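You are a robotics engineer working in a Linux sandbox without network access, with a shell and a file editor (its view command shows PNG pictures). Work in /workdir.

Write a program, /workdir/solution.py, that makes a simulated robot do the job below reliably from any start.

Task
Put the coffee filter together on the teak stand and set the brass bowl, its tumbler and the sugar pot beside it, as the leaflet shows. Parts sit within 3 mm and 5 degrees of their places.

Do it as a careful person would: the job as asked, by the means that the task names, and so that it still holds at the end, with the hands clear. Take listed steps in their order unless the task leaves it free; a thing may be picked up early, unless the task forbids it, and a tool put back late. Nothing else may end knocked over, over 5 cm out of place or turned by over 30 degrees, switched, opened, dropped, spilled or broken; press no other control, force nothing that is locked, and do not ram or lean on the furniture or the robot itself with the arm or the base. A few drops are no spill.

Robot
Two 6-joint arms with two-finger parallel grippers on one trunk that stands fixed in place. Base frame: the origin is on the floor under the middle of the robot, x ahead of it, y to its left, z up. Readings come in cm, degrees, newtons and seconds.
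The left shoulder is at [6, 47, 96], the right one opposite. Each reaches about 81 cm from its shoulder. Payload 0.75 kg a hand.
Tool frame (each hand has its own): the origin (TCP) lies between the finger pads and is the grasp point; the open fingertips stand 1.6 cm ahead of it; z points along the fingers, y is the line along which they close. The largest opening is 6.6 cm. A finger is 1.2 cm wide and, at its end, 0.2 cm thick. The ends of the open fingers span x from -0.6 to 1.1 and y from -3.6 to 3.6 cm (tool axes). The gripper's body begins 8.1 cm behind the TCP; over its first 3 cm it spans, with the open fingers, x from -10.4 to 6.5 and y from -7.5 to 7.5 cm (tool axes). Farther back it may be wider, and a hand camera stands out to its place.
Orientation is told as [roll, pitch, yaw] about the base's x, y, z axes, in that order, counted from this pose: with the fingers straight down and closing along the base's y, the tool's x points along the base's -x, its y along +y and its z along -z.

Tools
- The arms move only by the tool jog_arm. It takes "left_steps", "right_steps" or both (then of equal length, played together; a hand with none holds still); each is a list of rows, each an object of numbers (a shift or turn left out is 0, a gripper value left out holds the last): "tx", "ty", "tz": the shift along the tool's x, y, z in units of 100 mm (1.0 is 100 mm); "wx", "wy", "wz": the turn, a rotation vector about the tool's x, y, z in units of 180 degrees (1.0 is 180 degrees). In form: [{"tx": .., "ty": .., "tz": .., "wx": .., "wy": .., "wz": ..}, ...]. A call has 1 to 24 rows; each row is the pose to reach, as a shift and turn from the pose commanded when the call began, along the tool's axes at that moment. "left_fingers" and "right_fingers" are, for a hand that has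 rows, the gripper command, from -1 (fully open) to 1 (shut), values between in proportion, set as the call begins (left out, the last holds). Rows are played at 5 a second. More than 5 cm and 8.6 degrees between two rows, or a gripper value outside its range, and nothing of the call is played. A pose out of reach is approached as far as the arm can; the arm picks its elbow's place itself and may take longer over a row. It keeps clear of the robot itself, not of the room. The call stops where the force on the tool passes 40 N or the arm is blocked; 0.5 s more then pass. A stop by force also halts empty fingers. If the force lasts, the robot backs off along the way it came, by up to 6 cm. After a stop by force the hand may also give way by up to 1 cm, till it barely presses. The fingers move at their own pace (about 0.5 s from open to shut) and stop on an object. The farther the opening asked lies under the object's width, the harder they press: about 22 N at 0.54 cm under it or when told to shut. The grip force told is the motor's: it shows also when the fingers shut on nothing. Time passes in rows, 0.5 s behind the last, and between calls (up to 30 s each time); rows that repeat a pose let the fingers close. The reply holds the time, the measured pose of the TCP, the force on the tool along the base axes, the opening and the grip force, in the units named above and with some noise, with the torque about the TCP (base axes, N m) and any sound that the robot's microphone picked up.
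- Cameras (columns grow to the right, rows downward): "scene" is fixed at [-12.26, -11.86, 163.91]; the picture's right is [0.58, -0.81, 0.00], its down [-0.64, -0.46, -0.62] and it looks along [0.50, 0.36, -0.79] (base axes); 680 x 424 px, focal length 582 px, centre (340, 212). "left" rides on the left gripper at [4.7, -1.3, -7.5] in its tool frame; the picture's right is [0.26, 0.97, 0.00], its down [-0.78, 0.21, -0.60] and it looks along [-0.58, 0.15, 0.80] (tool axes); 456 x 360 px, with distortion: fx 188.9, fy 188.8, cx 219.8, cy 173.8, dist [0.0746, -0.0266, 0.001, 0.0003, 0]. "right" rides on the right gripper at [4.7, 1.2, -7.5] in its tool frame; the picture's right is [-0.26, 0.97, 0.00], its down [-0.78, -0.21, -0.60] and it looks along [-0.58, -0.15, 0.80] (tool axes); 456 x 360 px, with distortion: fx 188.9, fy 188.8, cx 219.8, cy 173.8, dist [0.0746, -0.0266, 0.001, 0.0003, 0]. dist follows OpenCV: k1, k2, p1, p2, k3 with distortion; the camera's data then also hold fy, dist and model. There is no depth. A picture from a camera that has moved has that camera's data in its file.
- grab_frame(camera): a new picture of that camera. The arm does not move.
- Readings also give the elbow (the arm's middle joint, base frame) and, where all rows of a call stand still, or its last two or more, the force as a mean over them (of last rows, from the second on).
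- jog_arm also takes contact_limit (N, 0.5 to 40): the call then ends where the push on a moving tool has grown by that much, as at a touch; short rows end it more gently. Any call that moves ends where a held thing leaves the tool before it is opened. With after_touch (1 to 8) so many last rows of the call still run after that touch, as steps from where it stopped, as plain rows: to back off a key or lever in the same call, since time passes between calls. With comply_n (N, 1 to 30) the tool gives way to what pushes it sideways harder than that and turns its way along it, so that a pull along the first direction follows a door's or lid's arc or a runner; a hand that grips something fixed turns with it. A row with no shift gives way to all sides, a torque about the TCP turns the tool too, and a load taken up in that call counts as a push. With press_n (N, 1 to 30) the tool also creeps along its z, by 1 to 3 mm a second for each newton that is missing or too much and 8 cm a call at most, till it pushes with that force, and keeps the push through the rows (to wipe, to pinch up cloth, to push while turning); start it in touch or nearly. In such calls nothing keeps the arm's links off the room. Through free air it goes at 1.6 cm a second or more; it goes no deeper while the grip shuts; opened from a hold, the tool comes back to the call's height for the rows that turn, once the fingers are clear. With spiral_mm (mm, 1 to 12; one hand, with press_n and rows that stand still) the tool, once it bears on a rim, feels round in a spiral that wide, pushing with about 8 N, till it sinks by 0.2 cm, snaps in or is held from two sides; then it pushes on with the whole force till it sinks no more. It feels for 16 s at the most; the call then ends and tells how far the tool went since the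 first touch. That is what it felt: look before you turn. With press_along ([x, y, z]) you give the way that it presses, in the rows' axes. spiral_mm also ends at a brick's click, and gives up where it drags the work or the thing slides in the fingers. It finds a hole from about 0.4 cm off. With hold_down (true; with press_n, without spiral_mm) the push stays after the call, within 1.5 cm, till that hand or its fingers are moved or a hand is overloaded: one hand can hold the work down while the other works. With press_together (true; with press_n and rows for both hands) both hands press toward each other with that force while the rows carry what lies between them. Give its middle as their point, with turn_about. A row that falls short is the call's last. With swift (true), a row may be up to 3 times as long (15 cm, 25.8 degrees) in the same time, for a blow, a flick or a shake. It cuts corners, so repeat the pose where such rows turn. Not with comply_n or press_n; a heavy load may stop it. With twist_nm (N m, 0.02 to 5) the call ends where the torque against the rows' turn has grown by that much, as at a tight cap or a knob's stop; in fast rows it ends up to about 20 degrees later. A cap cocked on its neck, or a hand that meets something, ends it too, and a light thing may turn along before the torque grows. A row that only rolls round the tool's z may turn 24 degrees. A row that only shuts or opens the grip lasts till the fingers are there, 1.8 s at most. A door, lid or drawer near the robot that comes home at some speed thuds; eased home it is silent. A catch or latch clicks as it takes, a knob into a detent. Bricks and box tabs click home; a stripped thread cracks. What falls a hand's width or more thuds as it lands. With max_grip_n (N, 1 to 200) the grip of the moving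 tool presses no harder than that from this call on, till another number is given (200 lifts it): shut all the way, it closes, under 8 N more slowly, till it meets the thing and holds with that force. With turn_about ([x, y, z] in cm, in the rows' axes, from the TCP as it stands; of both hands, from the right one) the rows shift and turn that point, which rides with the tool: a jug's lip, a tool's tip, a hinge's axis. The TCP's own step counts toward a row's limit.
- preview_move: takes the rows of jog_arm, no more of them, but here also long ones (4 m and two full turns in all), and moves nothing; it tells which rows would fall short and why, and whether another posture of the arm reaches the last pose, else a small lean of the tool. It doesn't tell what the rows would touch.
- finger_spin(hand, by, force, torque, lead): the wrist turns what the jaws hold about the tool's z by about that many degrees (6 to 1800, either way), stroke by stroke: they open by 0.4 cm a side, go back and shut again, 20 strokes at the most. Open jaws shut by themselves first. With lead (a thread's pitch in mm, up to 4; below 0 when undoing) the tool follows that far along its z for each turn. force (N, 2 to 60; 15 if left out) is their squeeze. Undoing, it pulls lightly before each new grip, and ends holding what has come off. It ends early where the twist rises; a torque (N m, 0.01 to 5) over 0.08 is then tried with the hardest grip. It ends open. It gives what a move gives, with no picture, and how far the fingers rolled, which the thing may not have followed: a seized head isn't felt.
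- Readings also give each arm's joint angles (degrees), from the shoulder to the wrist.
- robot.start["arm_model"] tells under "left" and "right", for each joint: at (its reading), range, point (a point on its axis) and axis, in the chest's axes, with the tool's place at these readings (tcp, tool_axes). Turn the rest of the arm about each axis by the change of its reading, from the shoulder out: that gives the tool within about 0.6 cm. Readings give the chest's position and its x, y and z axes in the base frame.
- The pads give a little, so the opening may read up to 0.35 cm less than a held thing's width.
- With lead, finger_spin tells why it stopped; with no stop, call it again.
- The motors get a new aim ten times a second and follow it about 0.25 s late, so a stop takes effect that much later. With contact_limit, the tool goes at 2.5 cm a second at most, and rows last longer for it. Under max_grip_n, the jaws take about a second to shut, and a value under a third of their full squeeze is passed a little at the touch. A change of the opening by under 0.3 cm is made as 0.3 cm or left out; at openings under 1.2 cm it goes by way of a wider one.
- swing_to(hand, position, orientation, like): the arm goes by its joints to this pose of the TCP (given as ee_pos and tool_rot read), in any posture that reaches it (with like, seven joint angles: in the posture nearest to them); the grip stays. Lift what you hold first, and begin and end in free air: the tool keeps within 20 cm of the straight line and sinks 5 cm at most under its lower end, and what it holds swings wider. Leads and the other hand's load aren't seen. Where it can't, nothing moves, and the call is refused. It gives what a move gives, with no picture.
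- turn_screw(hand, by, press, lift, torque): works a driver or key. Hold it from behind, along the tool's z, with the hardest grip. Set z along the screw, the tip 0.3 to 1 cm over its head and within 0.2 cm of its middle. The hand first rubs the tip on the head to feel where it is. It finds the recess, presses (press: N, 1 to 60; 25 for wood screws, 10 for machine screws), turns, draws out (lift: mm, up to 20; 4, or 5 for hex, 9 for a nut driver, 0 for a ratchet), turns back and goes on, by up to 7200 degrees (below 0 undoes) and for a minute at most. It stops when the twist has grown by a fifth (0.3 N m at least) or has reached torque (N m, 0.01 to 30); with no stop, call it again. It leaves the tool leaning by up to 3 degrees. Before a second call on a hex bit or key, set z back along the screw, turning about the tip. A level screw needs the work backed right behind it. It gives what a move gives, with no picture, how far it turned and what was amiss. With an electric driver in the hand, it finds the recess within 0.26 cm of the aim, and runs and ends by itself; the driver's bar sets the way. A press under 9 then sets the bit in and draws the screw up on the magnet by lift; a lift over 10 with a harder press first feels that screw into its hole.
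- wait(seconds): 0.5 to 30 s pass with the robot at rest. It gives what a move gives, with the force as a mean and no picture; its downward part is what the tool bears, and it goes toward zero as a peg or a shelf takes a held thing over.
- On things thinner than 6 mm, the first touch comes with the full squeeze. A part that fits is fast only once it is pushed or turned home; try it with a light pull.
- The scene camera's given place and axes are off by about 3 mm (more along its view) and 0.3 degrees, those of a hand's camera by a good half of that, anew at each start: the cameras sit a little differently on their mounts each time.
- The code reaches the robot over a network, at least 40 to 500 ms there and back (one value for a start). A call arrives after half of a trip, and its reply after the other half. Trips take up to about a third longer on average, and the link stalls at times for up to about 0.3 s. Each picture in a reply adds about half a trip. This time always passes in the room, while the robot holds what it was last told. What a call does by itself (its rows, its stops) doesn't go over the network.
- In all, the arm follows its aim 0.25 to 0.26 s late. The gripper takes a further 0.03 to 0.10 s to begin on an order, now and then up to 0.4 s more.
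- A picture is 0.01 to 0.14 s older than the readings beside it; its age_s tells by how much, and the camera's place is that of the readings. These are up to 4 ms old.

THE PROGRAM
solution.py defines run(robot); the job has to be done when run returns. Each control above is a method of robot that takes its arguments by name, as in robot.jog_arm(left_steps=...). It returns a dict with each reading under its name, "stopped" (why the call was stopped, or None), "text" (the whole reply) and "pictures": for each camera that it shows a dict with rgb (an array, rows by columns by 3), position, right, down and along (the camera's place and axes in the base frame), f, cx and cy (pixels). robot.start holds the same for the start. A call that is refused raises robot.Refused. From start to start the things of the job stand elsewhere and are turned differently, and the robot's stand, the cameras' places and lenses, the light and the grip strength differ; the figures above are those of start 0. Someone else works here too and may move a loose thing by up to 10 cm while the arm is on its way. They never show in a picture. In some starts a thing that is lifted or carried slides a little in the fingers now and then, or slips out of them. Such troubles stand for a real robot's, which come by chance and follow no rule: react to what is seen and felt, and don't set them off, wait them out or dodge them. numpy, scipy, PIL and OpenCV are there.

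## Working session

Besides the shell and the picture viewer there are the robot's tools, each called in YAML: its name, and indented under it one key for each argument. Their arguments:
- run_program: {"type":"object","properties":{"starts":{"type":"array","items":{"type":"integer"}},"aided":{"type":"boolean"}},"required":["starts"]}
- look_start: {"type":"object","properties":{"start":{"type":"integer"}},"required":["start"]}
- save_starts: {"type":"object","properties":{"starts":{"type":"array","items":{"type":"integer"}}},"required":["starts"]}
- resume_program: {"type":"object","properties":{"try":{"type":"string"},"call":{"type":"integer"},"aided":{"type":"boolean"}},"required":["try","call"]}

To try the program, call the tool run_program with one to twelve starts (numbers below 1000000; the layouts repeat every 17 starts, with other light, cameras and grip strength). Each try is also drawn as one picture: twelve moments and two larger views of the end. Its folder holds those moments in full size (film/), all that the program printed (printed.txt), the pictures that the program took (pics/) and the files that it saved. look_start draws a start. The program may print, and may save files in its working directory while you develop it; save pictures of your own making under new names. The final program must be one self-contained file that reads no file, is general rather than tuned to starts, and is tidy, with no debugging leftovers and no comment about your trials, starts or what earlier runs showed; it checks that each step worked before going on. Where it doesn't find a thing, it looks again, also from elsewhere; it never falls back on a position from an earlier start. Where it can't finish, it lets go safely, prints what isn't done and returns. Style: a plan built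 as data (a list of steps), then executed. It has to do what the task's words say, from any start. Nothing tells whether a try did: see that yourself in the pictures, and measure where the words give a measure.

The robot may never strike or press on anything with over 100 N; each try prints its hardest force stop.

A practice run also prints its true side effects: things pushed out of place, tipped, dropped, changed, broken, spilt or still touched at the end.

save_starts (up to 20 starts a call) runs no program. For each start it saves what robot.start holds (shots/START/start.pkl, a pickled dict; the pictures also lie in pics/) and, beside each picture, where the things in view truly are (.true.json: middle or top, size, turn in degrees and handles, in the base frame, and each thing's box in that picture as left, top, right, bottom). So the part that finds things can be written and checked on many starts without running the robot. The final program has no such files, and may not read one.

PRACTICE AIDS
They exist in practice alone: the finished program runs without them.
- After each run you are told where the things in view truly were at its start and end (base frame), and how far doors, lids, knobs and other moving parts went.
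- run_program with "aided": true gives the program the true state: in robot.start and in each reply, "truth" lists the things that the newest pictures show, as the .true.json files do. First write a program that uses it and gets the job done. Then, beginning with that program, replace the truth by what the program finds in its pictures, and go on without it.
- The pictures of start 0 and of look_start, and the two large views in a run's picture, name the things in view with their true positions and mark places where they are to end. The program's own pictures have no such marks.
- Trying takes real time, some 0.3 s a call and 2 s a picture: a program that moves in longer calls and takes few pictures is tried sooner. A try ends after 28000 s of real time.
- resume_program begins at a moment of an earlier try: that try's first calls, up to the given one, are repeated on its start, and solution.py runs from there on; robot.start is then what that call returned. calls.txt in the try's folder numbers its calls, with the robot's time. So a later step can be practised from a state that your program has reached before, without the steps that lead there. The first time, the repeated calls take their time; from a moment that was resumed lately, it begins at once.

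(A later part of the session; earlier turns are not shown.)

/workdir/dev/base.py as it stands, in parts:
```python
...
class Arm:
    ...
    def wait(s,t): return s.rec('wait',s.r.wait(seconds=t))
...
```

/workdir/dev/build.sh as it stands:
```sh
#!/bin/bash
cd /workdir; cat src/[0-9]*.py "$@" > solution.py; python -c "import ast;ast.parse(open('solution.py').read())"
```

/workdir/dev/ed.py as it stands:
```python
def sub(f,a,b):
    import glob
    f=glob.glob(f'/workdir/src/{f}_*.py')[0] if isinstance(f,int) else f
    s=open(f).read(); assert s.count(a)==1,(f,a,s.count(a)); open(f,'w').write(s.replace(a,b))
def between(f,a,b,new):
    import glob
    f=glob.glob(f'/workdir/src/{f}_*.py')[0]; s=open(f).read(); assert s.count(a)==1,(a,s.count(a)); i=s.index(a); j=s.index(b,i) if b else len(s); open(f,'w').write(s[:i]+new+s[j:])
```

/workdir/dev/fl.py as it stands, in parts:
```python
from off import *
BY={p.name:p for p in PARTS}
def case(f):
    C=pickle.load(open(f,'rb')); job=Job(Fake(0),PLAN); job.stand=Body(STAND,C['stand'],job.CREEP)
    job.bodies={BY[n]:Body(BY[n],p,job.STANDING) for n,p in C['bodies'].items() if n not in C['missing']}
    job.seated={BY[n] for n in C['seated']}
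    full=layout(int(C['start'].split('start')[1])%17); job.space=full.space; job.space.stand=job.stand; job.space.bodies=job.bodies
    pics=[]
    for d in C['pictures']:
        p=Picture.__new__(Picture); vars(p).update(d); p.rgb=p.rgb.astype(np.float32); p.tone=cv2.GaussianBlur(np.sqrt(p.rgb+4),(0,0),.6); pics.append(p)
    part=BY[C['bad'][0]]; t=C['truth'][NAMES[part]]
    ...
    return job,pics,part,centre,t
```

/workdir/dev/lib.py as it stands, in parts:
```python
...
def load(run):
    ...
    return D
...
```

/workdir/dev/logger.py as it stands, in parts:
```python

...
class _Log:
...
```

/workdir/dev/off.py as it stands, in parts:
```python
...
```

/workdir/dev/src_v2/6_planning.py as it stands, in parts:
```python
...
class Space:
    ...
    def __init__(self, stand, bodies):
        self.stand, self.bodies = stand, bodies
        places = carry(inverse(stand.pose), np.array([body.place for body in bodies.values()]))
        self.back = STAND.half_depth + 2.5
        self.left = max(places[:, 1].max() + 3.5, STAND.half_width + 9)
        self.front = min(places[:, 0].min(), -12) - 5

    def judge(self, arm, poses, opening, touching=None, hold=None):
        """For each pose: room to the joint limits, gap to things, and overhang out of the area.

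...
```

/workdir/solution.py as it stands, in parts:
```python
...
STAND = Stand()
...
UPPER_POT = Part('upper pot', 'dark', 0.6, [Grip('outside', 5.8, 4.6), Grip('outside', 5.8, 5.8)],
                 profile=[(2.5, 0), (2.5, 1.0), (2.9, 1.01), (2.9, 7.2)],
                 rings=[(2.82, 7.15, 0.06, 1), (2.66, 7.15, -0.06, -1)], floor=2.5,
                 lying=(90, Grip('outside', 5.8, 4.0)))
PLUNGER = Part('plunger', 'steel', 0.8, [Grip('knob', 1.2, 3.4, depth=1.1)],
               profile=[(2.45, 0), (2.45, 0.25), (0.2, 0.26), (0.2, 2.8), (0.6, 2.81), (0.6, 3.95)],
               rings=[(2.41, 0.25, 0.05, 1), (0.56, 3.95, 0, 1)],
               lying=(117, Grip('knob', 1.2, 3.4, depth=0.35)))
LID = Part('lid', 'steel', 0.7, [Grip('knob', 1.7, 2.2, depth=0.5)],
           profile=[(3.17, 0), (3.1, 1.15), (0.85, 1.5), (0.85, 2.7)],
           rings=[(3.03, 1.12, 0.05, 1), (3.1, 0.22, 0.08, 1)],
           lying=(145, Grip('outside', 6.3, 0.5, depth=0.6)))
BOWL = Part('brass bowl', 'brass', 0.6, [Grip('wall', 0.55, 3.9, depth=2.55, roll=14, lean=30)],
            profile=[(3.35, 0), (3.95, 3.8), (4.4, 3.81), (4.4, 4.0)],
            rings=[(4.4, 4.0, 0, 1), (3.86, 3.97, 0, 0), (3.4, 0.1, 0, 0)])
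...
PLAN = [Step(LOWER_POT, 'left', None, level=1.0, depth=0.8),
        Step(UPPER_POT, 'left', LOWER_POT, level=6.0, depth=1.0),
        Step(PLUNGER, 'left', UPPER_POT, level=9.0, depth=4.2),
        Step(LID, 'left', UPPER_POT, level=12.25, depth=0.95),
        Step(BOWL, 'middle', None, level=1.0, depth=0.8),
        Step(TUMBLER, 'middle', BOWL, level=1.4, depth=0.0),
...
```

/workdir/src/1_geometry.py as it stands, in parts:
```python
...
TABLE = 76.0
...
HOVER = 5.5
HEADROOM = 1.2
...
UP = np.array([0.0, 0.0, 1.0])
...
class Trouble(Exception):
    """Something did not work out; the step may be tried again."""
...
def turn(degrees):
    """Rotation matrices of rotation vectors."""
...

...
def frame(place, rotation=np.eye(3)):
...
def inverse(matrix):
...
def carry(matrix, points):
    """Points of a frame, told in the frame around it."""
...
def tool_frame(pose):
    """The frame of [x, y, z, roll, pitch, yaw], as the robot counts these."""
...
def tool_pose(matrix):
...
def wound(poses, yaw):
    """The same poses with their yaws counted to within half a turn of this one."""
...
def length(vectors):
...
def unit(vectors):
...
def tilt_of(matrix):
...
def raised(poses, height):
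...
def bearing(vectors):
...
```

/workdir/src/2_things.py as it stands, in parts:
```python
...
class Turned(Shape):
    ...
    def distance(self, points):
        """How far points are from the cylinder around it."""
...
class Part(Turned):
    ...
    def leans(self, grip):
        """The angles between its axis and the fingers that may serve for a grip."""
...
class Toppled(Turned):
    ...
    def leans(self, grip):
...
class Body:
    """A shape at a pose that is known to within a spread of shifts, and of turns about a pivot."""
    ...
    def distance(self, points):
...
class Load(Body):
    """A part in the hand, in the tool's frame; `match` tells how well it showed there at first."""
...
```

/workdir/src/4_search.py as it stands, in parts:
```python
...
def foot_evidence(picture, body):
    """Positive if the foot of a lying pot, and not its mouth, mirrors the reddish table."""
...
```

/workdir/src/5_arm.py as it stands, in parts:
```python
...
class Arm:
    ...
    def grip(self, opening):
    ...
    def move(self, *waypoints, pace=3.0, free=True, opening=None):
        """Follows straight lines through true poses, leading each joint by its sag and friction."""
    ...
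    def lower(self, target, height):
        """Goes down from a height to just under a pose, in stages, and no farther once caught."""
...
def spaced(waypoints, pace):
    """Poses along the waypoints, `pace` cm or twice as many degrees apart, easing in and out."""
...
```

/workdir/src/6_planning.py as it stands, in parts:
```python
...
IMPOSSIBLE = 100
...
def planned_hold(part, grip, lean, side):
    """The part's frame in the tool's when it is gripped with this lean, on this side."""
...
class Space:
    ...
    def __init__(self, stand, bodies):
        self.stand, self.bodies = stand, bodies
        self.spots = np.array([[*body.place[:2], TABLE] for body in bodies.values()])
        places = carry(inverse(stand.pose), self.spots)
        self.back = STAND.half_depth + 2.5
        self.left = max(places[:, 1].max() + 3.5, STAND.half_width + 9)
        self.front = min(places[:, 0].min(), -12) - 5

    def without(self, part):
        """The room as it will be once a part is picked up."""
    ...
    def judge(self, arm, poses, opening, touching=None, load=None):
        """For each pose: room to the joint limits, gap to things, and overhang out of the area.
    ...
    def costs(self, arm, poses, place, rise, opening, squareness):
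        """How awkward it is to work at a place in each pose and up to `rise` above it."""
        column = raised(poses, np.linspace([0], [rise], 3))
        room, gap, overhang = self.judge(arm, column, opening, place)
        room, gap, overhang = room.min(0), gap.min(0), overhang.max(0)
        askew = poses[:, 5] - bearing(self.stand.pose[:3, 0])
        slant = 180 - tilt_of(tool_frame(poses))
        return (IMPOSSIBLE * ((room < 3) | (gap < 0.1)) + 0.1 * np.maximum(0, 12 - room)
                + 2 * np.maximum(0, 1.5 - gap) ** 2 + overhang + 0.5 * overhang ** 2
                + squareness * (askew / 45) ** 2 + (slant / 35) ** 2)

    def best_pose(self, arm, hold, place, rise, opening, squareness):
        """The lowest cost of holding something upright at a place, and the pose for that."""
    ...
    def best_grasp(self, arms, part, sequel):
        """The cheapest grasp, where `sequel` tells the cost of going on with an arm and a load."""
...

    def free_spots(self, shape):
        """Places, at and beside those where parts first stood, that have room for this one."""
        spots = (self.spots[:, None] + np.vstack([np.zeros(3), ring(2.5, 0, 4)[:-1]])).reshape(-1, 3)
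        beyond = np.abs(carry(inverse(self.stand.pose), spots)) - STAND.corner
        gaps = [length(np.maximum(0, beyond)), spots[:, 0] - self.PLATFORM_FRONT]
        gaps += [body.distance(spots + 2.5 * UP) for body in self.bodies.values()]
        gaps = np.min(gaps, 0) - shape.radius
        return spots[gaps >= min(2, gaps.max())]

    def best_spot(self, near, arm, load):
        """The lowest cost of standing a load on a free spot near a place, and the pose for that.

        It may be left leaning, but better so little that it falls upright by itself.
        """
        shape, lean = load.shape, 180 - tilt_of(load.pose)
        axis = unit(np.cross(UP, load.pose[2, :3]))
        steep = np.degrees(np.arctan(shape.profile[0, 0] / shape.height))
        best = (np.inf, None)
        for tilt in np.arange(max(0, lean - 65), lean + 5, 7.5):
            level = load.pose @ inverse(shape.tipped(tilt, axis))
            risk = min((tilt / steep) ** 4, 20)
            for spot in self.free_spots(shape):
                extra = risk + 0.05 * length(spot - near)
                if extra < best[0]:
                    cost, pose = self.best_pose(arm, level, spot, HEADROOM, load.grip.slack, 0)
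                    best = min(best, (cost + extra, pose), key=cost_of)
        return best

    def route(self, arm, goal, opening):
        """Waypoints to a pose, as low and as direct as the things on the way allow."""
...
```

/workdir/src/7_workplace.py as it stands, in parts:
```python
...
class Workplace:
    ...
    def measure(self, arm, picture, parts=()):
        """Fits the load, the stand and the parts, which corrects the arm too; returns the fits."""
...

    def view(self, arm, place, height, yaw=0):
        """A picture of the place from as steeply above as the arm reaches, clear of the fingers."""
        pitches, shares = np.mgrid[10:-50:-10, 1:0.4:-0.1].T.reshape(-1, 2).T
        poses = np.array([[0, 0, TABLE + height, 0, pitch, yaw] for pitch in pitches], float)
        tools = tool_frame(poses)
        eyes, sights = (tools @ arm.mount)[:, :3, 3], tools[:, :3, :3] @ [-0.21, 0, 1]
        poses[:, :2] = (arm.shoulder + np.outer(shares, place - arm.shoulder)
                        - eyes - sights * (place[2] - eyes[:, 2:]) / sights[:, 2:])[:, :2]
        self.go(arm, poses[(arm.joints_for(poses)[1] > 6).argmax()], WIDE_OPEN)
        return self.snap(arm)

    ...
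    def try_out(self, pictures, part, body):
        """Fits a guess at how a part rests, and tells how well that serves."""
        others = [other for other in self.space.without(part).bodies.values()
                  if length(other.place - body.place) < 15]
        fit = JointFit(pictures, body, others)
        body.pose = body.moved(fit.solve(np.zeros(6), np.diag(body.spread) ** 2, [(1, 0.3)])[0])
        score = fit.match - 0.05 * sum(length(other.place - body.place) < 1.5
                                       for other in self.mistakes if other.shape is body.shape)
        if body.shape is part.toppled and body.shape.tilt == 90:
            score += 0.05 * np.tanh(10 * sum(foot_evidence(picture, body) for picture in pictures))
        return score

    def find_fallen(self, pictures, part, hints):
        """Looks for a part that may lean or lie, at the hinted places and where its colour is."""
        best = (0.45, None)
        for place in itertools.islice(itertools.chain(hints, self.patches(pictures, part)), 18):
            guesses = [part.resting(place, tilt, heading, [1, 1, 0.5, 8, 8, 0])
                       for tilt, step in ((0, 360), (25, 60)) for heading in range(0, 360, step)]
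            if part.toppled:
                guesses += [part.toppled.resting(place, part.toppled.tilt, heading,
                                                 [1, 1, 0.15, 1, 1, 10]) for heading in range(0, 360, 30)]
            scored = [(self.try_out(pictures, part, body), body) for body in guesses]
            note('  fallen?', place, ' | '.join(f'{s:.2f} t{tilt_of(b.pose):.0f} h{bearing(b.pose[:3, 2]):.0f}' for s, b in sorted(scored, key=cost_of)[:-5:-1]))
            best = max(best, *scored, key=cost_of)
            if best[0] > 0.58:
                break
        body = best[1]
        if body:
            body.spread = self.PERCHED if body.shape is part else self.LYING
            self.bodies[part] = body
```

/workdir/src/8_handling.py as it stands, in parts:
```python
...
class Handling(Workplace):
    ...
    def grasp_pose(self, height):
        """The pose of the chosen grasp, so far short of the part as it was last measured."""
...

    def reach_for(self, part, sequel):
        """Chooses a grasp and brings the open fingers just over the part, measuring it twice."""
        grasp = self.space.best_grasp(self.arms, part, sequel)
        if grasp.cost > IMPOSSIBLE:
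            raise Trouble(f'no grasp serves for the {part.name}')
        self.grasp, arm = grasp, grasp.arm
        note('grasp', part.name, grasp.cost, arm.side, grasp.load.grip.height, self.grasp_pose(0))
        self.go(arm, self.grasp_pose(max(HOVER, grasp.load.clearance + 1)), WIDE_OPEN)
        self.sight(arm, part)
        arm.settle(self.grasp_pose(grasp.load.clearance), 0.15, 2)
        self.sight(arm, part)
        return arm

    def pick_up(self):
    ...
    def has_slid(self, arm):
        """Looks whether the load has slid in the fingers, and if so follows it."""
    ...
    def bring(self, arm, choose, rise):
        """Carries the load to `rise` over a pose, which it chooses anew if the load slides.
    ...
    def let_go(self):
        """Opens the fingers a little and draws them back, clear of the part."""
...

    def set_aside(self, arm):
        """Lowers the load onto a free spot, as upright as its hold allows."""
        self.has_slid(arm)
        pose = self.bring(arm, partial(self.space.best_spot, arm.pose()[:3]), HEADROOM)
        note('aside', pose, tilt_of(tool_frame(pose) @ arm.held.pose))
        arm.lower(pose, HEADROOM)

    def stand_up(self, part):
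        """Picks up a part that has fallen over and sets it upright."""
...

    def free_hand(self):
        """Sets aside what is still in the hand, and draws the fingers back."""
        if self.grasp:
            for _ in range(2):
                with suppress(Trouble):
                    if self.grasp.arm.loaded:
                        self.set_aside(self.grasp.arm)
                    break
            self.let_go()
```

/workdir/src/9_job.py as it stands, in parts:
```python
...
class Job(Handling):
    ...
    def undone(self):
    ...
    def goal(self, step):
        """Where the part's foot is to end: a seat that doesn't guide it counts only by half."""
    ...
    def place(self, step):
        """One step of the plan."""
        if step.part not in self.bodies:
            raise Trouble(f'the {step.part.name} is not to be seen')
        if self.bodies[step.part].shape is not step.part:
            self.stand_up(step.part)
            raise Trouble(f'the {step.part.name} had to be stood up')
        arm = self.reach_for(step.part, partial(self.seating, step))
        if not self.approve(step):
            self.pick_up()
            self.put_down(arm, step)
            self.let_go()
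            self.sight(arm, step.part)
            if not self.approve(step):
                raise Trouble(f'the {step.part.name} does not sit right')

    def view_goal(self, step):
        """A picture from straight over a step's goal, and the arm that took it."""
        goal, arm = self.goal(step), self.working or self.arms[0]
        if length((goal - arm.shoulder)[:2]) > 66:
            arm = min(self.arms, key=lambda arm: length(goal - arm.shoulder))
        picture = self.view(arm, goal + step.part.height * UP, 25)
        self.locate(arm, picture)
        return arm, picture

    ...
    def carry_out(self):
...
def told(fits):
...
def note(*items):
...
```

View /workdir/pics/crop.png

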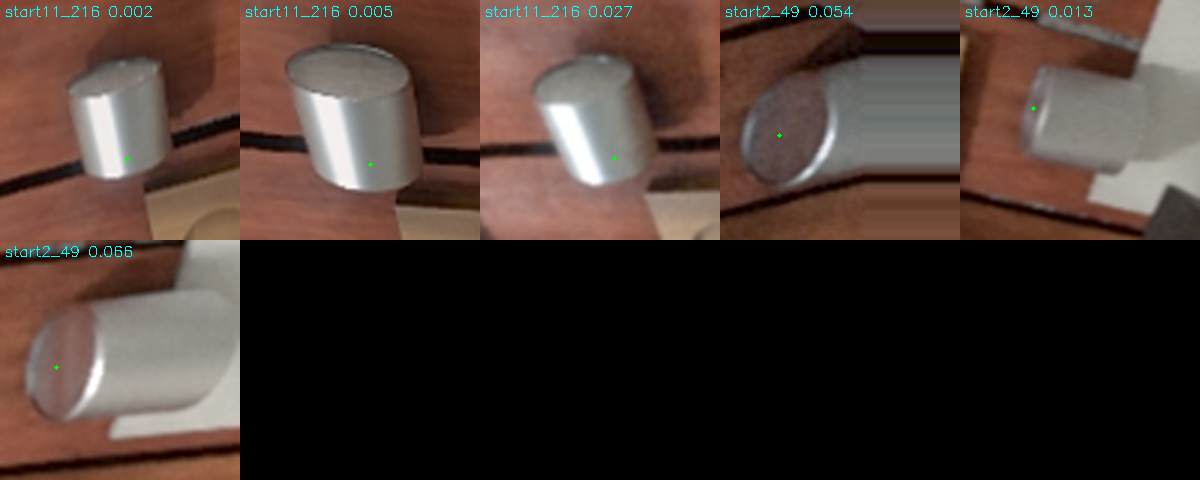

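```bash
cd /workdir/dev; export OMP_NUM_THREADS=1 OPENBLAS_NUM_THREADS=1; python - <<'E'
from ed import *
between(7,'        score = fit.match - 0.05 * sum(','    def find_fallen','''        return fit.match - 0.05 * sum(length(other.place - body.place) < 1.5
                                      for other in self.mistakes if other.shape is body.shape)

''')
sub(7,'            if best[0] > 0.58:','            if best[0] > 0.55:')
sub(7,'''            self.bodies[part] = body
''','''            self.bodies[part] = body
            if body.shape is part.toppled and body.shape.tilt == 90:
                self.tell_ends_apart(pictures, part)

    def tell_ends_apart(self, pictures, part):
        """Looks at the nearer end of a lying pot, as its outline is alike either way round."""
        body = self.bodies[part]
        ahead = body.pose[:3, 2] * np.copysign(1, body.pose[0, 2])
        arm = self.arm_for(body.place)
        picture = self.view(arm, body.pivot - 12 * ahead, 17, np.clip(bearing(ahead), -60, 60))
        fits = self.measure(arm, picture, [part])
        note('ends', told(fits), np.array([foot_evidence(picture, body) for picture in (picture, *pictures)]))
        if sum(foot_evidence(picture, body) for picture in (picture, *pictures)) < 0:
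            body.pose = body.pose @ frame(part.height * UP, turn(np.array([180, 0, 0])))
''')
sub(7,'''    def view(self, arm, place, height, yaw=0):''','''    def arm_for(self, place):
        """The arm at work if it has the place well within reach, or else the nearer one."""
        if self.working and length((place - self.working.shoulder)[:2]) < 66:
            return self.working
        return min(self.arms, key=lambda arm: length(place - arm.shoulder))

    def view(self, arm, place, height, yaw=0):''')
sub(9,'''        goal, arm = self.goal(step), self.working or self.arms[0]
        if length((goal - arm.shoulder)[:2]) > 66:
            arm = min(self.arms, key=lambda arm: length(goal - arm.shoulder))
        picture = self.view(arm, goal + step.part.height * UP, 25)
''','''        arm = self.arm_for(self.goal(step))
        picture = self.view(arm, self.goal(step) + step.part.height * UP, 25)
''')
E
cat > q5.py <<'E'
from fl import *
for g in sorted(glob.glob('/tmp/fallen_*'))[int(sys.argv[1])::2]:
    job,pics,part,centre,t=case('fallen/'+g[12:])
    pose,up,piv=pickle.load(open(g,'rb')); t0=time.time()
    b=job.bodies[part]=Body(part if up else part.toppled,pose,None)
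    step=[s for s in PLAN if s.part is part][0]
    seq=partial(job.seating,step) if up else partial(job.space.without(part).best_spot,b.place)
    G=job.space.best_grasp(job.arms,part,seq); job.grasp=G
    out=f'{g[12:-4]} {part.name} at {(piv-job.stand.place).round(0)} head {bearing(pose[:3,2]):.0f}: cost {G.cost:.1f} {G.arm.side} grasp {job.grasp_pose(0).round(0)}'
    if G.cost<100:
        c,p=seq(G.arm,G.load); w=tool_frame(p)@G.load.pose; out+=f' -> {c:.1f} {p.round(0)} left tilt {tilt_of(w):.0f}'
    print(out,'%.0fs'%(time.time()-t0))
E
python q5.py 0 > /tmp/a.txt 2>&1 & python q5.py 1 > /tmp/b.txt 2>&1; wait; cat /tmp/a.txt /tmp/b.txt
```

```text
015_start11_216 sugar pot at [-10. -15.   3.] head 178: cost 2.4 right grasp [ 47. -13.  79.   1. -31.  -2.] -> 1.6 [ 47. -16.  79.   0.  38. -84.] left tilt 22 29s
020_start11_112 lower pot at [ 4. 24.  3.] head 71: cost 33.9 left grasp [  59.   24.   79.    1.    4. -109.] -> 13.3 [  57.   23.   80.   -0.   50. -117.] left tilt 40 5s
020_start2_189 brass tumbler at [ -9. -15.   3.] head -49: cost 104.8 left grasp [ 41.   3.  79. -21.   1. -52.] 1s
020_start4_136 plunger at [-16.   9.   1.] head -72: cost 6.1 left grasp [ 31.   8.  78.  -0. -41. 108.] -> 2.8 [ 29.  15.  81.  -0.  50. -43.] left tilt 27 17s
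020_start6_49 lower pot at [-6. 22.  3.] head 147: cost 126.6 left grasp [ 38.  25.  79.  71.  -7. -52.] 1s
020_start9_111 lower pot at [-8. 19.  3.] head -155: cost 4.9 left grasp [  39.   32.   79.  -11.   19. -158.] -> 2.6 [ 44.  35.  80.   0. -50.  90.] left tilt 20 2s
016_start111_106 upper pot at [-9. 20.  3.] head -1: cost 9.1 left grasp [36. 33. 79. 21. 20.  5.] -> 3.8 [ 33.  33.  81.  -0. -50.  80.] left tilt 20 5s
020_start1_117 lower pot at [ 1. 27.  3.] head 95: cost 66.4 left grasp [ 50.  46.  79.  21.  11. -81.] -> 21.7 [ 50.  42.  80.   0.  50. -90.] left tilt 50 2s
020_start2_49 lower pot at [-2. 20.  3.] head 91: cost 36.4 left grasp [ 49.  39.  79.   1.   1. -89.] -> 17.9 [ 46.  40.  80.   0.  50. -71.] left tilt 40 2s
020_start6_182 brass tumbler at [ 0. -0.  6.] head 11: cost 6.4 left grasp [ 47.   2.  86. -28. -29. -49.] -> 1.4 [ 46.   1.  85.  12. -40.  -8.] left tilt 0 3s
020_start8_80 upper pot at [-17.  14.   3.] head -139: cost 109.2 left grasp [25. 26. 79. 20. -0. 41.] 1s
```

```bash
cd /workdir/dev; export OMP_NUM_THREADS=1 OPENBLAS_NUM_THREADS=1; cat > q6.py <<'E'
from fl import *
for key in ('start2_189','start6_49','start8_80'):
    g=glob.glob('/tmp/fallen_*'+key+'*')[0]
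    job,pics,part,centre,t=case('fallen/'+g[12:])
    pose,up,piv=pickle.load(open(g,'rb'))
    body=job.bodies[part]=Body(part.toppled,pose,None); sh=body.shape; grip=sh.grips[0]
    print(key,part.name,piv,bearing(pose[:3,2]),{p.name[:7]:(b.place-piv)[:2].round(1).tolist() for p,b in job.bodies.items() if length(b.place-piv)<14},'stand',(job.stand.place-piv)[:2])
    spins=frame(np.zeros(3),turn(np.outer(np.arange(0,360,10),UP))); rows=[]
    for arm in job.arms:
        for lean in sh.leans(grip):
            holds=planned_hold(sh,grip,lean,0)@spins; poses=wound(tool_pose(pose@inverse(holds)),bearing(body.place-arm.shoulder))
            room,gap,over=job.space.judge(arm,raised(poses,np.linspace([0],[HOVER],3)),grip.gape,body.place)
            for p,r,ga,o in zip(poses,room.min(0),gap.min(0),over.max(0)): rows.append((ga-(r<3)*5,arm.side,lean,p.round(0),round(r),round(ga,2),round(o,1)))
    for r in sorted(rows,key=lambda r:-r[0])[:4]: print('  ',*r[1:])
E
python q6.py
```

```text
start2_189 brass tumbler [41.67  2.67 78.61] -48.85775011916047 {'sugar p': [-4.7, -4.7], 'brass t': [-3.6, 3.3]} stand [ 9.2  14.75]
   left -81 [ 41.   3.  79. -21.   1. -52.] 11 0.04 0.0
   left 81 [ 41.   3.  79.  21.  -1. 128.] 6 0.02 0.0
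   left -91 [ 41.   3.  79. -21.  -9. -48.] 20 0.02 0.0
   left -91 [ 41.   3.  79. -31.  -9. -48.] 17 -0.0 0.0
start6_49 lower pot [39.67 25.67 78.9 ] 147.00440974994558 {'upper p': [-5.7, -4.3], 'lower p': [0.9, -1.6]} stand [  5.92 -22.46]
   left 50 [ 38.  26.  79. -48. -30.  -5.] 29 -0.05 12.4
   left 40 [ 38.  26.  79. -53. -36.   4.] 34 -0.1 12.6
   left 60 [ 38.  26.  79. -44. -23. -13.] 29 -0.14 13.6
   left 70 [ 38.  26.  79. -42. -15. -20.] 32 -0.21 14.7
start8_80 upper pot [27.   27.33 78.9 ] -138.74295133186664 {'plunger': [1.3, -4.3], 'upper p': [1.2, 1.0]} stand [ 17.11 -13.93]
   left -90 [  25.   26.   79.  -20.    0. -139.] 43 -0.6 0.0
   left -100 [  25.   26.   79.  -21.   -9. -135.] 44 -0.6 0.0
   left 90 [25. 26. 79. 20. -0. 41.] 43 -0.6 0.0
   left 100 [25. 26. 79. 21.  9. 45.] 44 -0.6 0.0
```

```bash
cd /workdir/dev; export OMP_NUM_THREADS=1 OPENBLAS_NUM_THREADS=1; python - <<'E'
from ed import *
sub(6,'''        self.spots = np.array([[*body.place[:2], TABLE] for body in bodies.values()])
        places = carry(inverse(stand.pose), self.spots)
        self.back = STAND.half_depth + 2.5
        self.left = max(places[:, 1].max() + 3.5, STAND.half_width + 9)
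        self.front = min(places[:, 0].min(), -12) - 5
''','''        places = carry(inverse(stand.pose), np.array([body.place for body in bodies.values()]))
        (front, right, _), (back, left, _) = places.min(0), places.max(0)
        self.spots = carry(stand.pose, np.mgrid[front - 2:back:7j, right:left:15j, :1].reshape(3, -1).T)
        self.back = STAND.half_depth + 2.5
        self.left = max(left + 3.5, STAND.half_width + 9)
        self.front = min(front, -12) - 5
''')
between(6,'    def free_spots(self, shape):','    def best_spot','''    def free_spots(self, shape, near):
        """Costs and places, among those where the parts first stood, with room for a shape."""
        beyond = np.abs(carry(inverse(self.stand.pose), self.spots)) - STAND.corner
        gaps = [length(np.maximum(0, beyond)), self.spots[:, 0] - self.PLATFORM_FRONT]
        gaps += [body.distance(self.spots + 2.5 * UP) for body in self.bodies.values()]
        gaps = np.min(gaps, 0) - shape.radius
        costs = 0.08 * length(self.spots - near) + np.maximum(0, 2.5 - gaps) ** 2
        roomy = gaps >= min(0.8, gaps.max())
        return sorted(zip(costs[roomy], self.spots[roomy]), key=cost_of)[:6]

''')
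sub(6,'''            for spot in self.free_spots(shape):
                extra = risk + 0.05 * length(spot - near)
                if extra < best[0]:
                    cost, pose = self.best_pose(arm, level, spot, HEADROOM, load.grip.slack, 0)
                    best = min(best, (cost + extra, pose), key=cost_of)
''','''            for extra, spot in self.free_spots(shape, near):
                if risk + extra < best[0]:
                    cost, pose = self.best_pose(arm, level, spot, HEADROOM, load.grip.slack, 0)
                    best = min(best, (cost + risk + extra, pose), key=cost_of)
''')
between(8,'    def reach_for(self, part, sequel):','        self.grasp, arm = grasp, grasp.arm','''    def make_room(self, grasp, sequel):
        """Sets a loose neighbour aside if that allows for a much better grasp."""
        place = self.bodies[grasp.part].place
        for other, body in self.space.without(grasp.part).bodies.items():
            if other not in self.seated and length(body.place - place) < 13:
                better = self.space.without(other).best_grasp(self.arms, grasp.part, sequel)
                if better.cost < min(grasp.cost - 15, IMPOSSIBLE):
                    self.stand_aside(other, body.place + 8 * unit(body.place - place))
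                    raise Trouble(f'the {other.name} was in the way')

    def reach_for(self, part, sequel, may_make_room=True):
        """Chooses a grasp and brings the open fingers just over the part, measuring it twice."""
        grasp = self.space.best_grasp(self.arms, part, sequel)
        if grasp.cost > 15 and may_make_room:
            self.make_room(grasp, sequel)
        if grasp.cost > IMPOSSIBLE:
            raise Trouble(f'no grasp serves for the {part.name}')
''')
between(8,'    def set_aside(self, arm):','    def free_hand','''    def set_down(self, arm, near):
        """Lowers the load onto a free spot near a place, as upright as its hold allows."""
        self.has_slid(arm)
        pose = self.bring(arm, partial(self.space.best_spot, near), HEADROOM)
        note('aside', pose, tilt_of(tool_frame(pose) @ arm.held.pose))
        arm.lower(pose, HEADROOM)

    def stand_aside(self, part, near, may_make_room=False):
        """Picks up a part, which may lie, and stands it near a place."""
        arm = self.reach_for(part, partial(self.space.without(part).best_spot, near), may_make_room)
        self.pick_up()
        self.set_down(arm, near)
        self.let_go()

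''')
sub(8,'''        """Sets aside what is still in the hand, and draws the fingers back."""
        if self.grasp:
            for _ in range(2):
                with suppress(Trouble):
                    if self.grasp.arm.loaded:
                        self.set_aside(self.grasp.arm)
''','''        """Sets down what is still in the hand, and draws the fingers back."""
        if self.grasp:
            arm = self.grasp.arm
            for _ in range(2):
                with suppress(Trouble):
                    if arm.loaded:
                        self.set_down(arm, arm.pose()[:3])
''')
sub(9,"            self.stand_up(step.part)\n","            self.stand_aside(step.part, self.bodies[step.part].place, may_make_room=True)\n")
E
cat > q5.py <<'E'
from fl import *
for g in sorted(glob.glob('/tmp/fallen_*'))[int(sys.argv[1])::2]:
    job,pics,part,centre,t=case('fallen/'+g[12:])
    pose,up,piv=pickle.load(open(g,'rb')); t0=time.time()
    b=job.bodies[part]=Body(part if up else part.toppled,pose,None)
    step=[s for s in PLAN if s.part is part][0]
    def show(part,seq):
        G=job.space.best_grasp(job.arms,part,seq); job.grasp=G; p=None
        out=f'{g[12:-4]} {part.name} at {(job.bodies[part].place-job.stand.place).round(0)} head {bearing(pose[:3,2]):.0f}: cost {G.cost:.1f} {G.arm.side} grasp {job.grasp_pose(0).round(0)}'
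        if G.cost<100:
            c,p=seq(G.arm,G.load); w=tool_frame(p)@G.load.pose; out+=f' -> {c:.1f} {p.round(0)} left tilt {tilt_of(w):.0f}'
        print(out,'%.0fs'%(time.time()-t0)); return G,p
    def aside(other,near):
        G,p=show(other,partial(job.space.without(other).best_spot,near))
        if p is not None: job.bodies[other].pose=tool_frame(p)@G.load.pose
    job.stand_aside=aside
    for k in range(3):
        seq=partial(job.seating,step) if up else partial(job.space.without(part).best_spot,b.place)
        G,_=show(part,seq)
        try:
            if G.cost>15: job.make_room(G,seq)
            break
        except Trouble as e: print('   ',e)
E
python q5.py 0 > /tmp/a.txt 2>&1 & python q5.py 1 > /tmp/b.txt 2>&1; wait; cat /tmp/a.txt /tmp/b.txt
```

```text
015_start11_216 sugar pot at [ -8. -14.   3.] head 178: cost 2.5 right grasp [ 47. -13.  79.   1. -31.  -2.] -> 1.7 [ 47. -14.  79.   0.  38. -82.] left tilt 22 7s
020_start11_112 lower pot at [ 1. 20.  3.] head 71: cost 36.8 left grasp [  59.   24.   79.    1.    4. -109.] -> 16.2 [  56.   23.   80.    0.   43. -128.] left tilt 47 5s
020_start2_189 brass tumbler at [-13. -11.   2.] head -49: cost 104.8 left grasp [ 41.   3.  79. -21.   1. -52.] 1s
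020_start2_189 sugar pot at [-14. -19.   0.] head -49: cost 0.6 right grasp [37. -2. 79.  0.  0. 30.] -> 0.5 [ 34.  -4.  79.   0.   0. -63.] left tilt 0 10s
    the sugar pot was in the way
020_start2_189 brass tumbler at [-13. -11.   2.] head -49: cost 3.0 right grasp [ 41.   3.  79.  11.  31. -42.] -> 1.8 [ 37.   5.  81.   0. -44.  -1.] left tilt 7 15s
020_start4_136 plunger at [-16.  10.   3.] head -72: cost 6.2 left grasp [ 31.   8.  78.  -0. -41. 108.] -> 2.9 [ 27.  14.  81.  -0.  50. -37.] left tilt 27 8s
020_start6_49 lower pot at [-5. 21.  3.] head 147: cost 126.6 left grasp [ 38.  25.  79.  71.  -7. -52.] 1s
020_start9_111 lower pot at [-5. 20.  3.] head -155: cost 6.4 left grasp [ 40.  32.  79.  22. -18.  18.] -> 4.1 [ 39.  32.  80.   0.  43. -34.] left tilt 27 4s
016_start111_106 upper pot at [-13.  20.   3.] head -1: cost 9.0 left grasp [36. 33. 79. 21. 20.  5.] -> 3.8 [ 32.  33.  81.  -0. -50.  69.] left tilt 20 5s
020_start1_117 lower pot at [-1. 24.  3.] head 95: cost 59.6 left grasp [ 50.  46.  79.  21.  11. -81.] -> 14.9 [  48.   39.   80.    0.   58. -114.] left tilt 42 3s
020_start2_49 lower pot at [-2. 19.  3.] head 91: cost 24.4 left grasp [ 49.  39.  79.   1.  11. -89.] -> 14.4 [ 29.  32.  80.   0.  58. -44.] left tilt 42 4s
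020_start6_182 brass tumbler at [-1. -1.  2.] head 11: cost 6.4 left grasp [ 47.   2.  86. -28. -29. -49.] -> 1.4 [ 46.   1.  85.  12. -40.  -8.] left tilt 0 3s
020_start8_80 upper pot at [-16.  15.   3.] head -139: cost 109.2 left grasp [25. 26. 79. 20. -0. 41.] 1s
```

```bash
cd /workdir/dev; export OMP_NUM_THREADS=1 OPENBLAS_NUM_THREADS=1; cat > q6.py <<'E'
from fl import *
for key,other in (('start6_49',UPPER_POT),('start8_80',PLUNGER)):
    g=glob.glob('/tmp/fallen_*'+key+'*')[0]
    job,pics,part,centre,t=case('fallen/'+g[12:])
    pose,up,piv=pickle.load(open(g,'rb'))
    body=job.bodies[part]=Body(part.toppled,pose,None); sh=body.shape; grip=sh.grips[0]
    seq=partial(job.space.without(part).best_spot,body.place)
    print(key,job.space.without(part).free_spots(sh,body.place))
    spins=frame(np.zeros(3),turn(np.outer(np.arange(0,360,10),UP))); rows=[]; sp=job.space.without(other)
    for arm in job.arms[:1]:
        for lean in sh.leans(grip):
            holds=planned_hold(sh,grip,lean,0)@spins; poses=wound(tool_pose(pose@inverse(holds)),bearing(body.place-arm.shoulder))
            c=sp.costs(arm,poses,body.place,HOVER,grip.gape,.1); k=c.argmin()
            room,gap,over=sp.judge(arm,raised(poses,np.linspace([0],[HOVER],3)),grip.gape,body.place)
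            print('  ',lean,poses[k].round(0),c[k].round(1),room.min(0)[k].round(),gap.min(0)[k].round(2),over.max(0)[k].round(1),seq(arm,Load(sh,grip,holds[k])))
E
python q6.py
```

```text
start6_49 [(np.float64(3.981594312607497), array([ 37.2 , -14.69,  76.  ])), (np.float64(5.22250208175008), array([ 37.2 , -17.64,  76.  ])), (np.float64(5.762844506448264), array([ 34.53, -14.69,  76.  ]))]
   -30 [ 38.  26.  79. -60.  42.  99.] 168.7 -142.0 -1.43 7.1 (np.float64(114.47959609071742), array([  36.15,  -14.63,   79.72,    0.  ,  -15.  , -183.17]))
   -40 [ 38.  26.  79. -62.  30. 104.] 157.5 -123.0 -1.37 5.9 (np.float64(114.80612670296253), array([  36.17,  -14.63,   79.77,    0.  ,  -25.  , -183.17]))
   -50 [ 38.  26.  79. -66.  19. 111.] 145.5 -104.0 -1.74 3.2 (np.float64(111.23192048050683), array([ 34.89, -16.04,  80.01,   0.  , -27.5 , -75.17]))
   -60 [ 38.  26.  79. -44.  23. 127.] 140.3 -96.0 -1.0 4.4 (np.float64(113.13147277698938), array([ 34.68, -16.42,  80.19,   0.  , -30.  , -85.17]))
   -70 [ 38.  26.  79. -52.  13. 131.] 125.4 -80.0 -0.5 2.3 (np.float64(114.22713893561392), array([ 37.11, -18.85,  80.03,  -0.  , -50.  , -94.23]))
   -80 [ 38.  26.  79. -31.   9. 142.] 122.2 -57.0 0.11 3.5 (np.float64(116.25239617842757), array([ 37.08, -19.32,  80.26,   0.  , -50.  , -94.23]))
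   -90 [  38.   26.   79.  -20.    0. -213.] 16.7 20.0 0.54 4.1 (np.float64(121.309542597237), array([  35.79,  -15.74,   80.32,    0.  ,  -57.5 , -143.17]))
   -100 [  38.   26.   79.  -20.   -9. -210.] 12.4 16.0 0.55 3.1 (np.float64(125.86246150379213), array([  35.73,  -15.79,   80.37,    0.  ,  -65.  , -143.17]))
   30 [ 38.  26.  79. -49. -49.   8.] 85.5 23.0 0.62 11.7 (np.float64(114.47959609071742), array([  37.71,  -14.71,   79.58,    0.  ,   15.  , -183.17]))
   40 [ 38.  26.  79.  30. -46. -55.] 50.2 19.0 0.79 8.7 (np.float64(114.80612670296253), array([ 37.05, -14.19,  79.53,  -0.  ,  25.  , -73.17]))
   50 [ 38.  25.  79.  37. -34. -56.] 33.4 20.0 0.32 6.6 (np.float64(115.29592262133005), array([ 36.68, -14.84,  79.49,  -0.  ,  35.  ,  16.83]))
   60 [ 38.  25.  79.  34. -26. -49.] 25.1 20.0 0.22 5.5 (np.float64(115.90834055918478), array([ 36.93, -13.8 ,  79.71,  -0.  ,  37.5 , -73.17]))
   70 [ 38.  25.  79.  32. -17. -43.] 18.3 23.0 0.15 4.3 (np.float64(116.7995601391323), array([ 36.82, -13.93,  79.6 ,  -0.  ,  50.  , -63.17]))
   80 [ 38.  26.  79.  31.  -9. -38.] 14.1 30.0 0.1 3.4 (np.float64(118.0600765871205), array([ 36.82, -13.42,  79.83,   0.  ,  50.  , -73.17]))
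   90 [ 38.  26.  79.  20.  -0. -33.] 13.6 34.0 0.54 3.9 (np.float64(122.0037532628816), array([ 36.69, -13.01,  79.95,   0.  ,  50.  , -73.17]))
   100 [ 38.  26.  79.  20.   9. -30.] 11.0 37.0 0.56 3.3 (np.float64(126.95092335787285), array([  37.94,  -12.96,   79.93,    0.  ,   57.5 , -113.17]))
start8_80 [(np.float64(0.3590328663393455), array([28.5, 31.8, 76. ])), (np.float64(0.44795175171632556), array([31.6, 31.8, 76. ])), (np.float64(0.6288282314110929), array([34.7, 31.8, 76. ])), (np.float64(1.213855931601719), array([37.8, 31.8, 76. ])), (np.float64(1.4463505355432817), array([31.6 , 28.97, 76.  ])), (np.float64(1.751066081183883), array([40.9, 31.8, 76. ]))]
   -30 [  25.   26.   79.  -85.    9. -198.] 250.6 13.0 -6.95 0.0 (np.float64(1.3635221089621132), array([ 34.85,  31.99,  80.14,   0.  , -30.  ,  52.09]))
   -40 [  25.   26.   79.   -1.   50. -139.] 222.8 39.0 -6.24 0.0 (np.float64(1.5146094682078066), array([ 35.17,  32.4 ,  80.44,   0.  , -32.5 ,  52.09]))
   -50 [  25.   26.   79.   -0.   40. -139.] 159.5 41.0 -3.85 0.0 (np.float64(1.9459778864722812), array([ 31.74,  32.52,  80.48,   0.  , -42.5 ,  79.29]))
   -60 [  25.   26.   79.  -12.   30. -145.] 121.4 41.0 -1.62 0.0 (np.float64(2.4775943975979535), array([ 31.83,  33.01,  80.71,   0.  , -45.  ,  79.29]))
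   -70 [  25.   26.   79.  -32.   17. -149.] 110.3 39.0 -0.51 0.0 (np.float64(3.8784040527830865), array([ 34.91,  33.33,  80.83,   0.  , -50.  ,  82.09]))
   -80 [  25.   26.   79.  -31.    9. -144.] 108.1 40.0 -0.26 0.0 (np.float64(7.358780656321113), array([ 39.  ,  32.98,  80.89,   0.  , -57.5 ,  44.45]))
   -90 [  25.   26.   79.  -30.    0. -139.] 106.8 41.0 -0.09 0.0 (np.float64(10.824341053151995), array([ 39.09,  33.07,  80.94,  -0.  , -65.  ,  44.45]))
   -100 [  25.   26.   79.  -21.   -9. -135.] 107.7 44.0 -0.28 0.0 (np.float64(17.952804271248795), array([ 39.52,  33.49,  80.96,   0.  , -65.  ,  44.45]))
   30 [ 25.  26.  79.   1. -60.  41.] 202.7 15.0 -5.56 0.0 (np.float64(0.8847533966762349), array([  31.69,   32.05,   80.18,    0.  ,   22.5 , -110.71]))
   40 [ 25.  26.  79.   1. -50.  41.] 159.0 19.0 -3.83 0.0 (np.float64(1.2608268535658929), array([ 28.33,  32.03,  80.14,   0.  ,  32.5 , -54.05]))
   50 [ 25.  26.  79.  13. -40.  33.] 132.9 39.0 -2.47 0.0 (np.float64(1.8245331731080057), array([ 31.61,  32.61,  80.35,   0.  ,  35.  , -90.71]))
   60 [ 25.  26.  79.  23. -28.  30.] 118.2 43.0 -1.42 0.0 (np.float64(2.4775943975979575), array([ 31.46,  32.63,  80.31,   0.  ,  45.  , -80.71]))
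   70 [ 25.  26.  79.  32. -17.  31.] 112.1 40.0 -0.85 0.0 (np.float64(3.678951335976874), array([ 31.41,  32.97,  80.4 ,  -0.  ,  50.  , -80.71]))
   80 [25. 26. 79. 41. -8. 35.] 107.5 34.0 -0.24 0.0 (np.float64(5.981540102564225), array([ 31.38,  33.16,  80.42,  -0.  ,  57.5 , -80.71]))
   90 [25. 26. 79. 30. -0. 41.] 106.6 41.0 -0.2 0.0 (np.float64(12.421099864083923), array([ 31.28,  33.77,  80.48,   0.  ,  57.5 , -80.71]))
   100 [25. 26. 79. 31.  8. 46.] 107.2 40.0 -0.27 0.0 (np.float64(22.063697474322097), array([  33.12,   32.2 ,   79.54,   -0.  ,   27.5 , -115.16]))
```

```bash
cd /workdir/dev; export OMP_NUM_THREADS=1 OPENBLAS_NUM_THREADS=1; python - <<'E'
from ed import *
sub(6,'''        self.spots = carry(stand.pose, np.mgrid[front - 2:back:7j, right:left:15j, :1].reshape(3, -1).T)
        self.back = STAND.half_depth + 2.5
        self.left = max(left + 3.5, STAND.half_width + 9)
        self.front = min(front, -12) - 5
''','''        self.back = STAND.half_depth + 2.5
        self.left = max(left + 3.5, STAND.half_width + 9)
        self.front = min(front, -12) - 5
        grid = np.mgrid[front - 2:back:7j, right:self.left - 2.5:17j, :1]
        self.spots = carry(stand.pose, grid.reshape(3, -1).T)
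''')
sub(6,"roomy = gaps >= min(0.8, gaps.max())","roomy = gaps >= min(0.5, gaps.max())")
sub(6,'''        return (IMPOSSIBLE * ((room < 3) | (gap < 0.1)) + 0.1 * np.maximum(0, 12 - room)
                + 2 * np.maximum(0, 1.5 - gap) ** 2 + overhang + 0.5 * overhang ** 2
                + squareness * (askew / 45) ** 2 + (slant / 35) ** 2)''','''        return (IMPOSSIBLE * ((room < 3) | (gap < -0.25)) + 0.1 * np.maximum(0, 12 - room)
                + 25 * (gap < 0.1) + 2 * np.maximum(0, 1.5 - gap) ** 2
                + overhang + 0.5 * overhang ** 2 + squareness * (askew / 45) ** 2 + (slant / 35) ** 2)''')
E
python q5.py 0 > /tmp/a.txt 2>&1 & python q5.py 1 > /tmp/b.txt 2>&1; wait; cat /tmp/a.txt /tmp/b.txt
```

```text
015_start11_216 sugar pot at [ -8. -14.   3.] head 178: cost 2.5 right grasp [ 47. -13.  79.   1. -31.  -2.] -> 1.7 [ 47. -15.  79.   0.  38. -83.] left tilt 22 9s
020_start11_112 lower pot at [ 1. 20.  3.] head 71: cost 32.9 left grasp [  59.   24.   79.   11.   14. -108.] -> 18.0 [  42.   18.   80.    0.   58. -161.] left tilt 42 7s
020_start2_189 brass tumbler at [-13. -11.   2.] head -49: cost 34.6 left grasp [ 41.   3.  79. -21.   1. -52.] -> 4.8 [  36.    5.   81.   -0.  -65. -123.] left tilt 16 2s
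020_start2_189 sugar pot at [-14. -19.   0.] head -49: cost 0.6 right grasp [37. -2. 79.  0.  0. 30.] -> 0.5 [ 34.  -4.  79.   0.   0. -63.] left tilt 0 11s
    the sugar pot was in the way
020_start2_189 brass tumbler at [-13. -11.   2.] head -49: cost 3.0 right grasp [ 41.   3.  79.  11.  31. -42.] -> 1.8 [ 37.   6.  81.   0. -44.   0.] left tilt 7 16s
020_start4_136 plunger at [-16.  10.   3.] head -72: cost 6.2 left grasp [ 31.   8.  78.  -0. -41. 108.] -> 2.9 [ 27.  13.  81.  -0.  50. -37.] left tilt 27 8s
020_start6_49 lower pot at [-5. 21.  3.] head 147: cost 101.7 left grasp [ 38.  26.  79.  30.  -8. 142.] 1s
020_start6_49 upper pot at [-12.  18.   0.] head 147: cost 1.2 left grasp [  34.   21.   81.    0.   10. -100.] -> 0.4 [  29.   20.   81.    0.   10. -139.] left tilt 0 7s
    the upper pot was in the way
020_start6_49 lower pot at [-5. 21.  3.] head 147: cost 22.4 left grasp [  38.   26.   79.  -20.    0. -213.] -> 5.7 [ 43.  25.  80.   0. -58.  86.] left tilt 32 11s
020_start9_111 lower pot at [-5. 20.  3.] head -155: cost 5.2 left grasp [  39.   32.   79.  -11.   19. -158.] -> 2.9 [ 43.  34.  80.   0. -50.  89.] left tilt 20 4s
016_start111_106 upper pot at [-13.  20.   3.] head -1: cost 8.9 left grasp [36. 33. 79. 21. 20.  5.] -> 3.7 [ 35.  31.  81.  -0. -50.  39.] left tilt 20 6s
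020_start1_117 lower pot at [-1. 24.  3.] head 95: cost 61.0 left grasp [ 50.  46.  79.  21.  11. -81.] -> 16.2 [  44.   26.   80.    0.   58. -152.] left tilt 42 2s
020_start2_49 lower pot at [-2. 19.  3.] head 91: cost 24.6 left grasp [ 49.  39.  79.   1.  11. -89.] -> 14.6 [ 29.  31.  80.   0.  58. -45.] left tilt 42 3s
020_start6_182 brass tumbler at [-1. -1.  2.] head 11: cost 6.4 left grasp [ 47.   2.  86. -28. -29. -49.] -> 1.4 [ 46.   1.  85.  12. -40.  -8.] left tilt 0 2s
020_start8_80 upper pot at [-16.  15.   3.] head -139: cost 134.2 left grasp [25. 26. 79. 20. -0. 41.] 1s
020_start8_80 plunger at [-16.  10.   0.] head -139: cost 1.0 left grasp [ 29.  23.  80.   0.   0. -50.] -> 0.5 [  31.   20.   80.    0.    0. -166.] left tilt 0 4s
    the plunger was in the way
020_start8_80 upper pot at [-16.  15.   3.] head -139: cost 132.4 left grasp [25. 26. 79. 21.  9. 45.] 5s
020_start8_80 plunger at [-13.   7.   0.] head -139: cost 0.6 left grasp [32. 20. 80.  0.  0.  4.] -> 0.6 [  31.   20.   80.    0.    0. -166.] left tilt 0 10s
    the plunger was in the way
020_start8_80 upper pot at [-16.  15.   3.] head -139: cost 132.4 left grasp [25. 26. 79. 21.  9. 45.] 11s
020_start8_80 plunger at [-13.   7.   0.] head -139: cost 0.6 left grasp [32. 20. 80.  0.  0.  4.] -> 0.6 [  31.   20.   80.    0.    0. -166.] left tilt 0 15s
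    the plunger was in the way
```

```bash
cd /workdir/dev; cat > x3.py <<'E'

_NAMES=dict(zip([s.part for s in PLAN],['empty lower pot','upper coffee pot','coffee plunger','filter lid','brass bowl','brass tumbler','sugar pot']))
def _truth(log,name):
    for n,k,r in reversed(log.calls):
        for t in r.get('truth') or []:
            if t['name']==name: return t
class _Drop(Job):
    """Practice only: opens the fingers once per part somewhere on its way, to try the recovery."""
    def bring(self,arm,choose,rise):
        part=self.grasp.part
        if part in self.todo and self.grasp.load.shape is part and part is self.undone()[0].part:
            self.todo.remove(part)
            way=spaced([arm.pose(),*self.space.route(arm,raised(choose(arm,arm.held)[1],rise),arm.opening)],2.5)
            k=self.rng.integers(1,int(len(way)*.8)); arm.move(*way[:k+1])
            if self.rng.random()<self.tip and part is not BOWL:
                with suppress(Trouble):
                    p=arm.pose(); p[2]+=1; p[4]+=55 if part not in (LID,PLUNGER) else 70; arm.move(p,pace=2)
            t0=_truth(self.robot,_NAMES[part])
            with suppress(Trouble): arm.grip(min(6.6,arm.opening+2.5))
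            with suppress(Trouble): arm.move(raised(arm.pose(),3))
            arm.grip(0); self.robot.wait(seconds=2); t=_truth(self.robot,_NAMES[part]); S=self.stand.place
            print('DROP',len(self.robot.calls),part.name,np.round(t0['centre']-S,1),'->',np.round(t['centre']-S,1),t['tilt'])
        return super().bring(arm,choose,rise)
def _run(robot):
    job=_Drop(robot,PLAN); job.rng=np.random.default_rng(int(robot.start['pictures']['scene']['rgb'].sum())); job.SETBACKS=6; job.tip=.6
    job.todo=[s.part for s in PLAN if job.rng.random()<.45]
    job.carry_out()
E
cd ..; dev/build.sh dev/logger.py dev/x3.py
```

```text
(no output)
```

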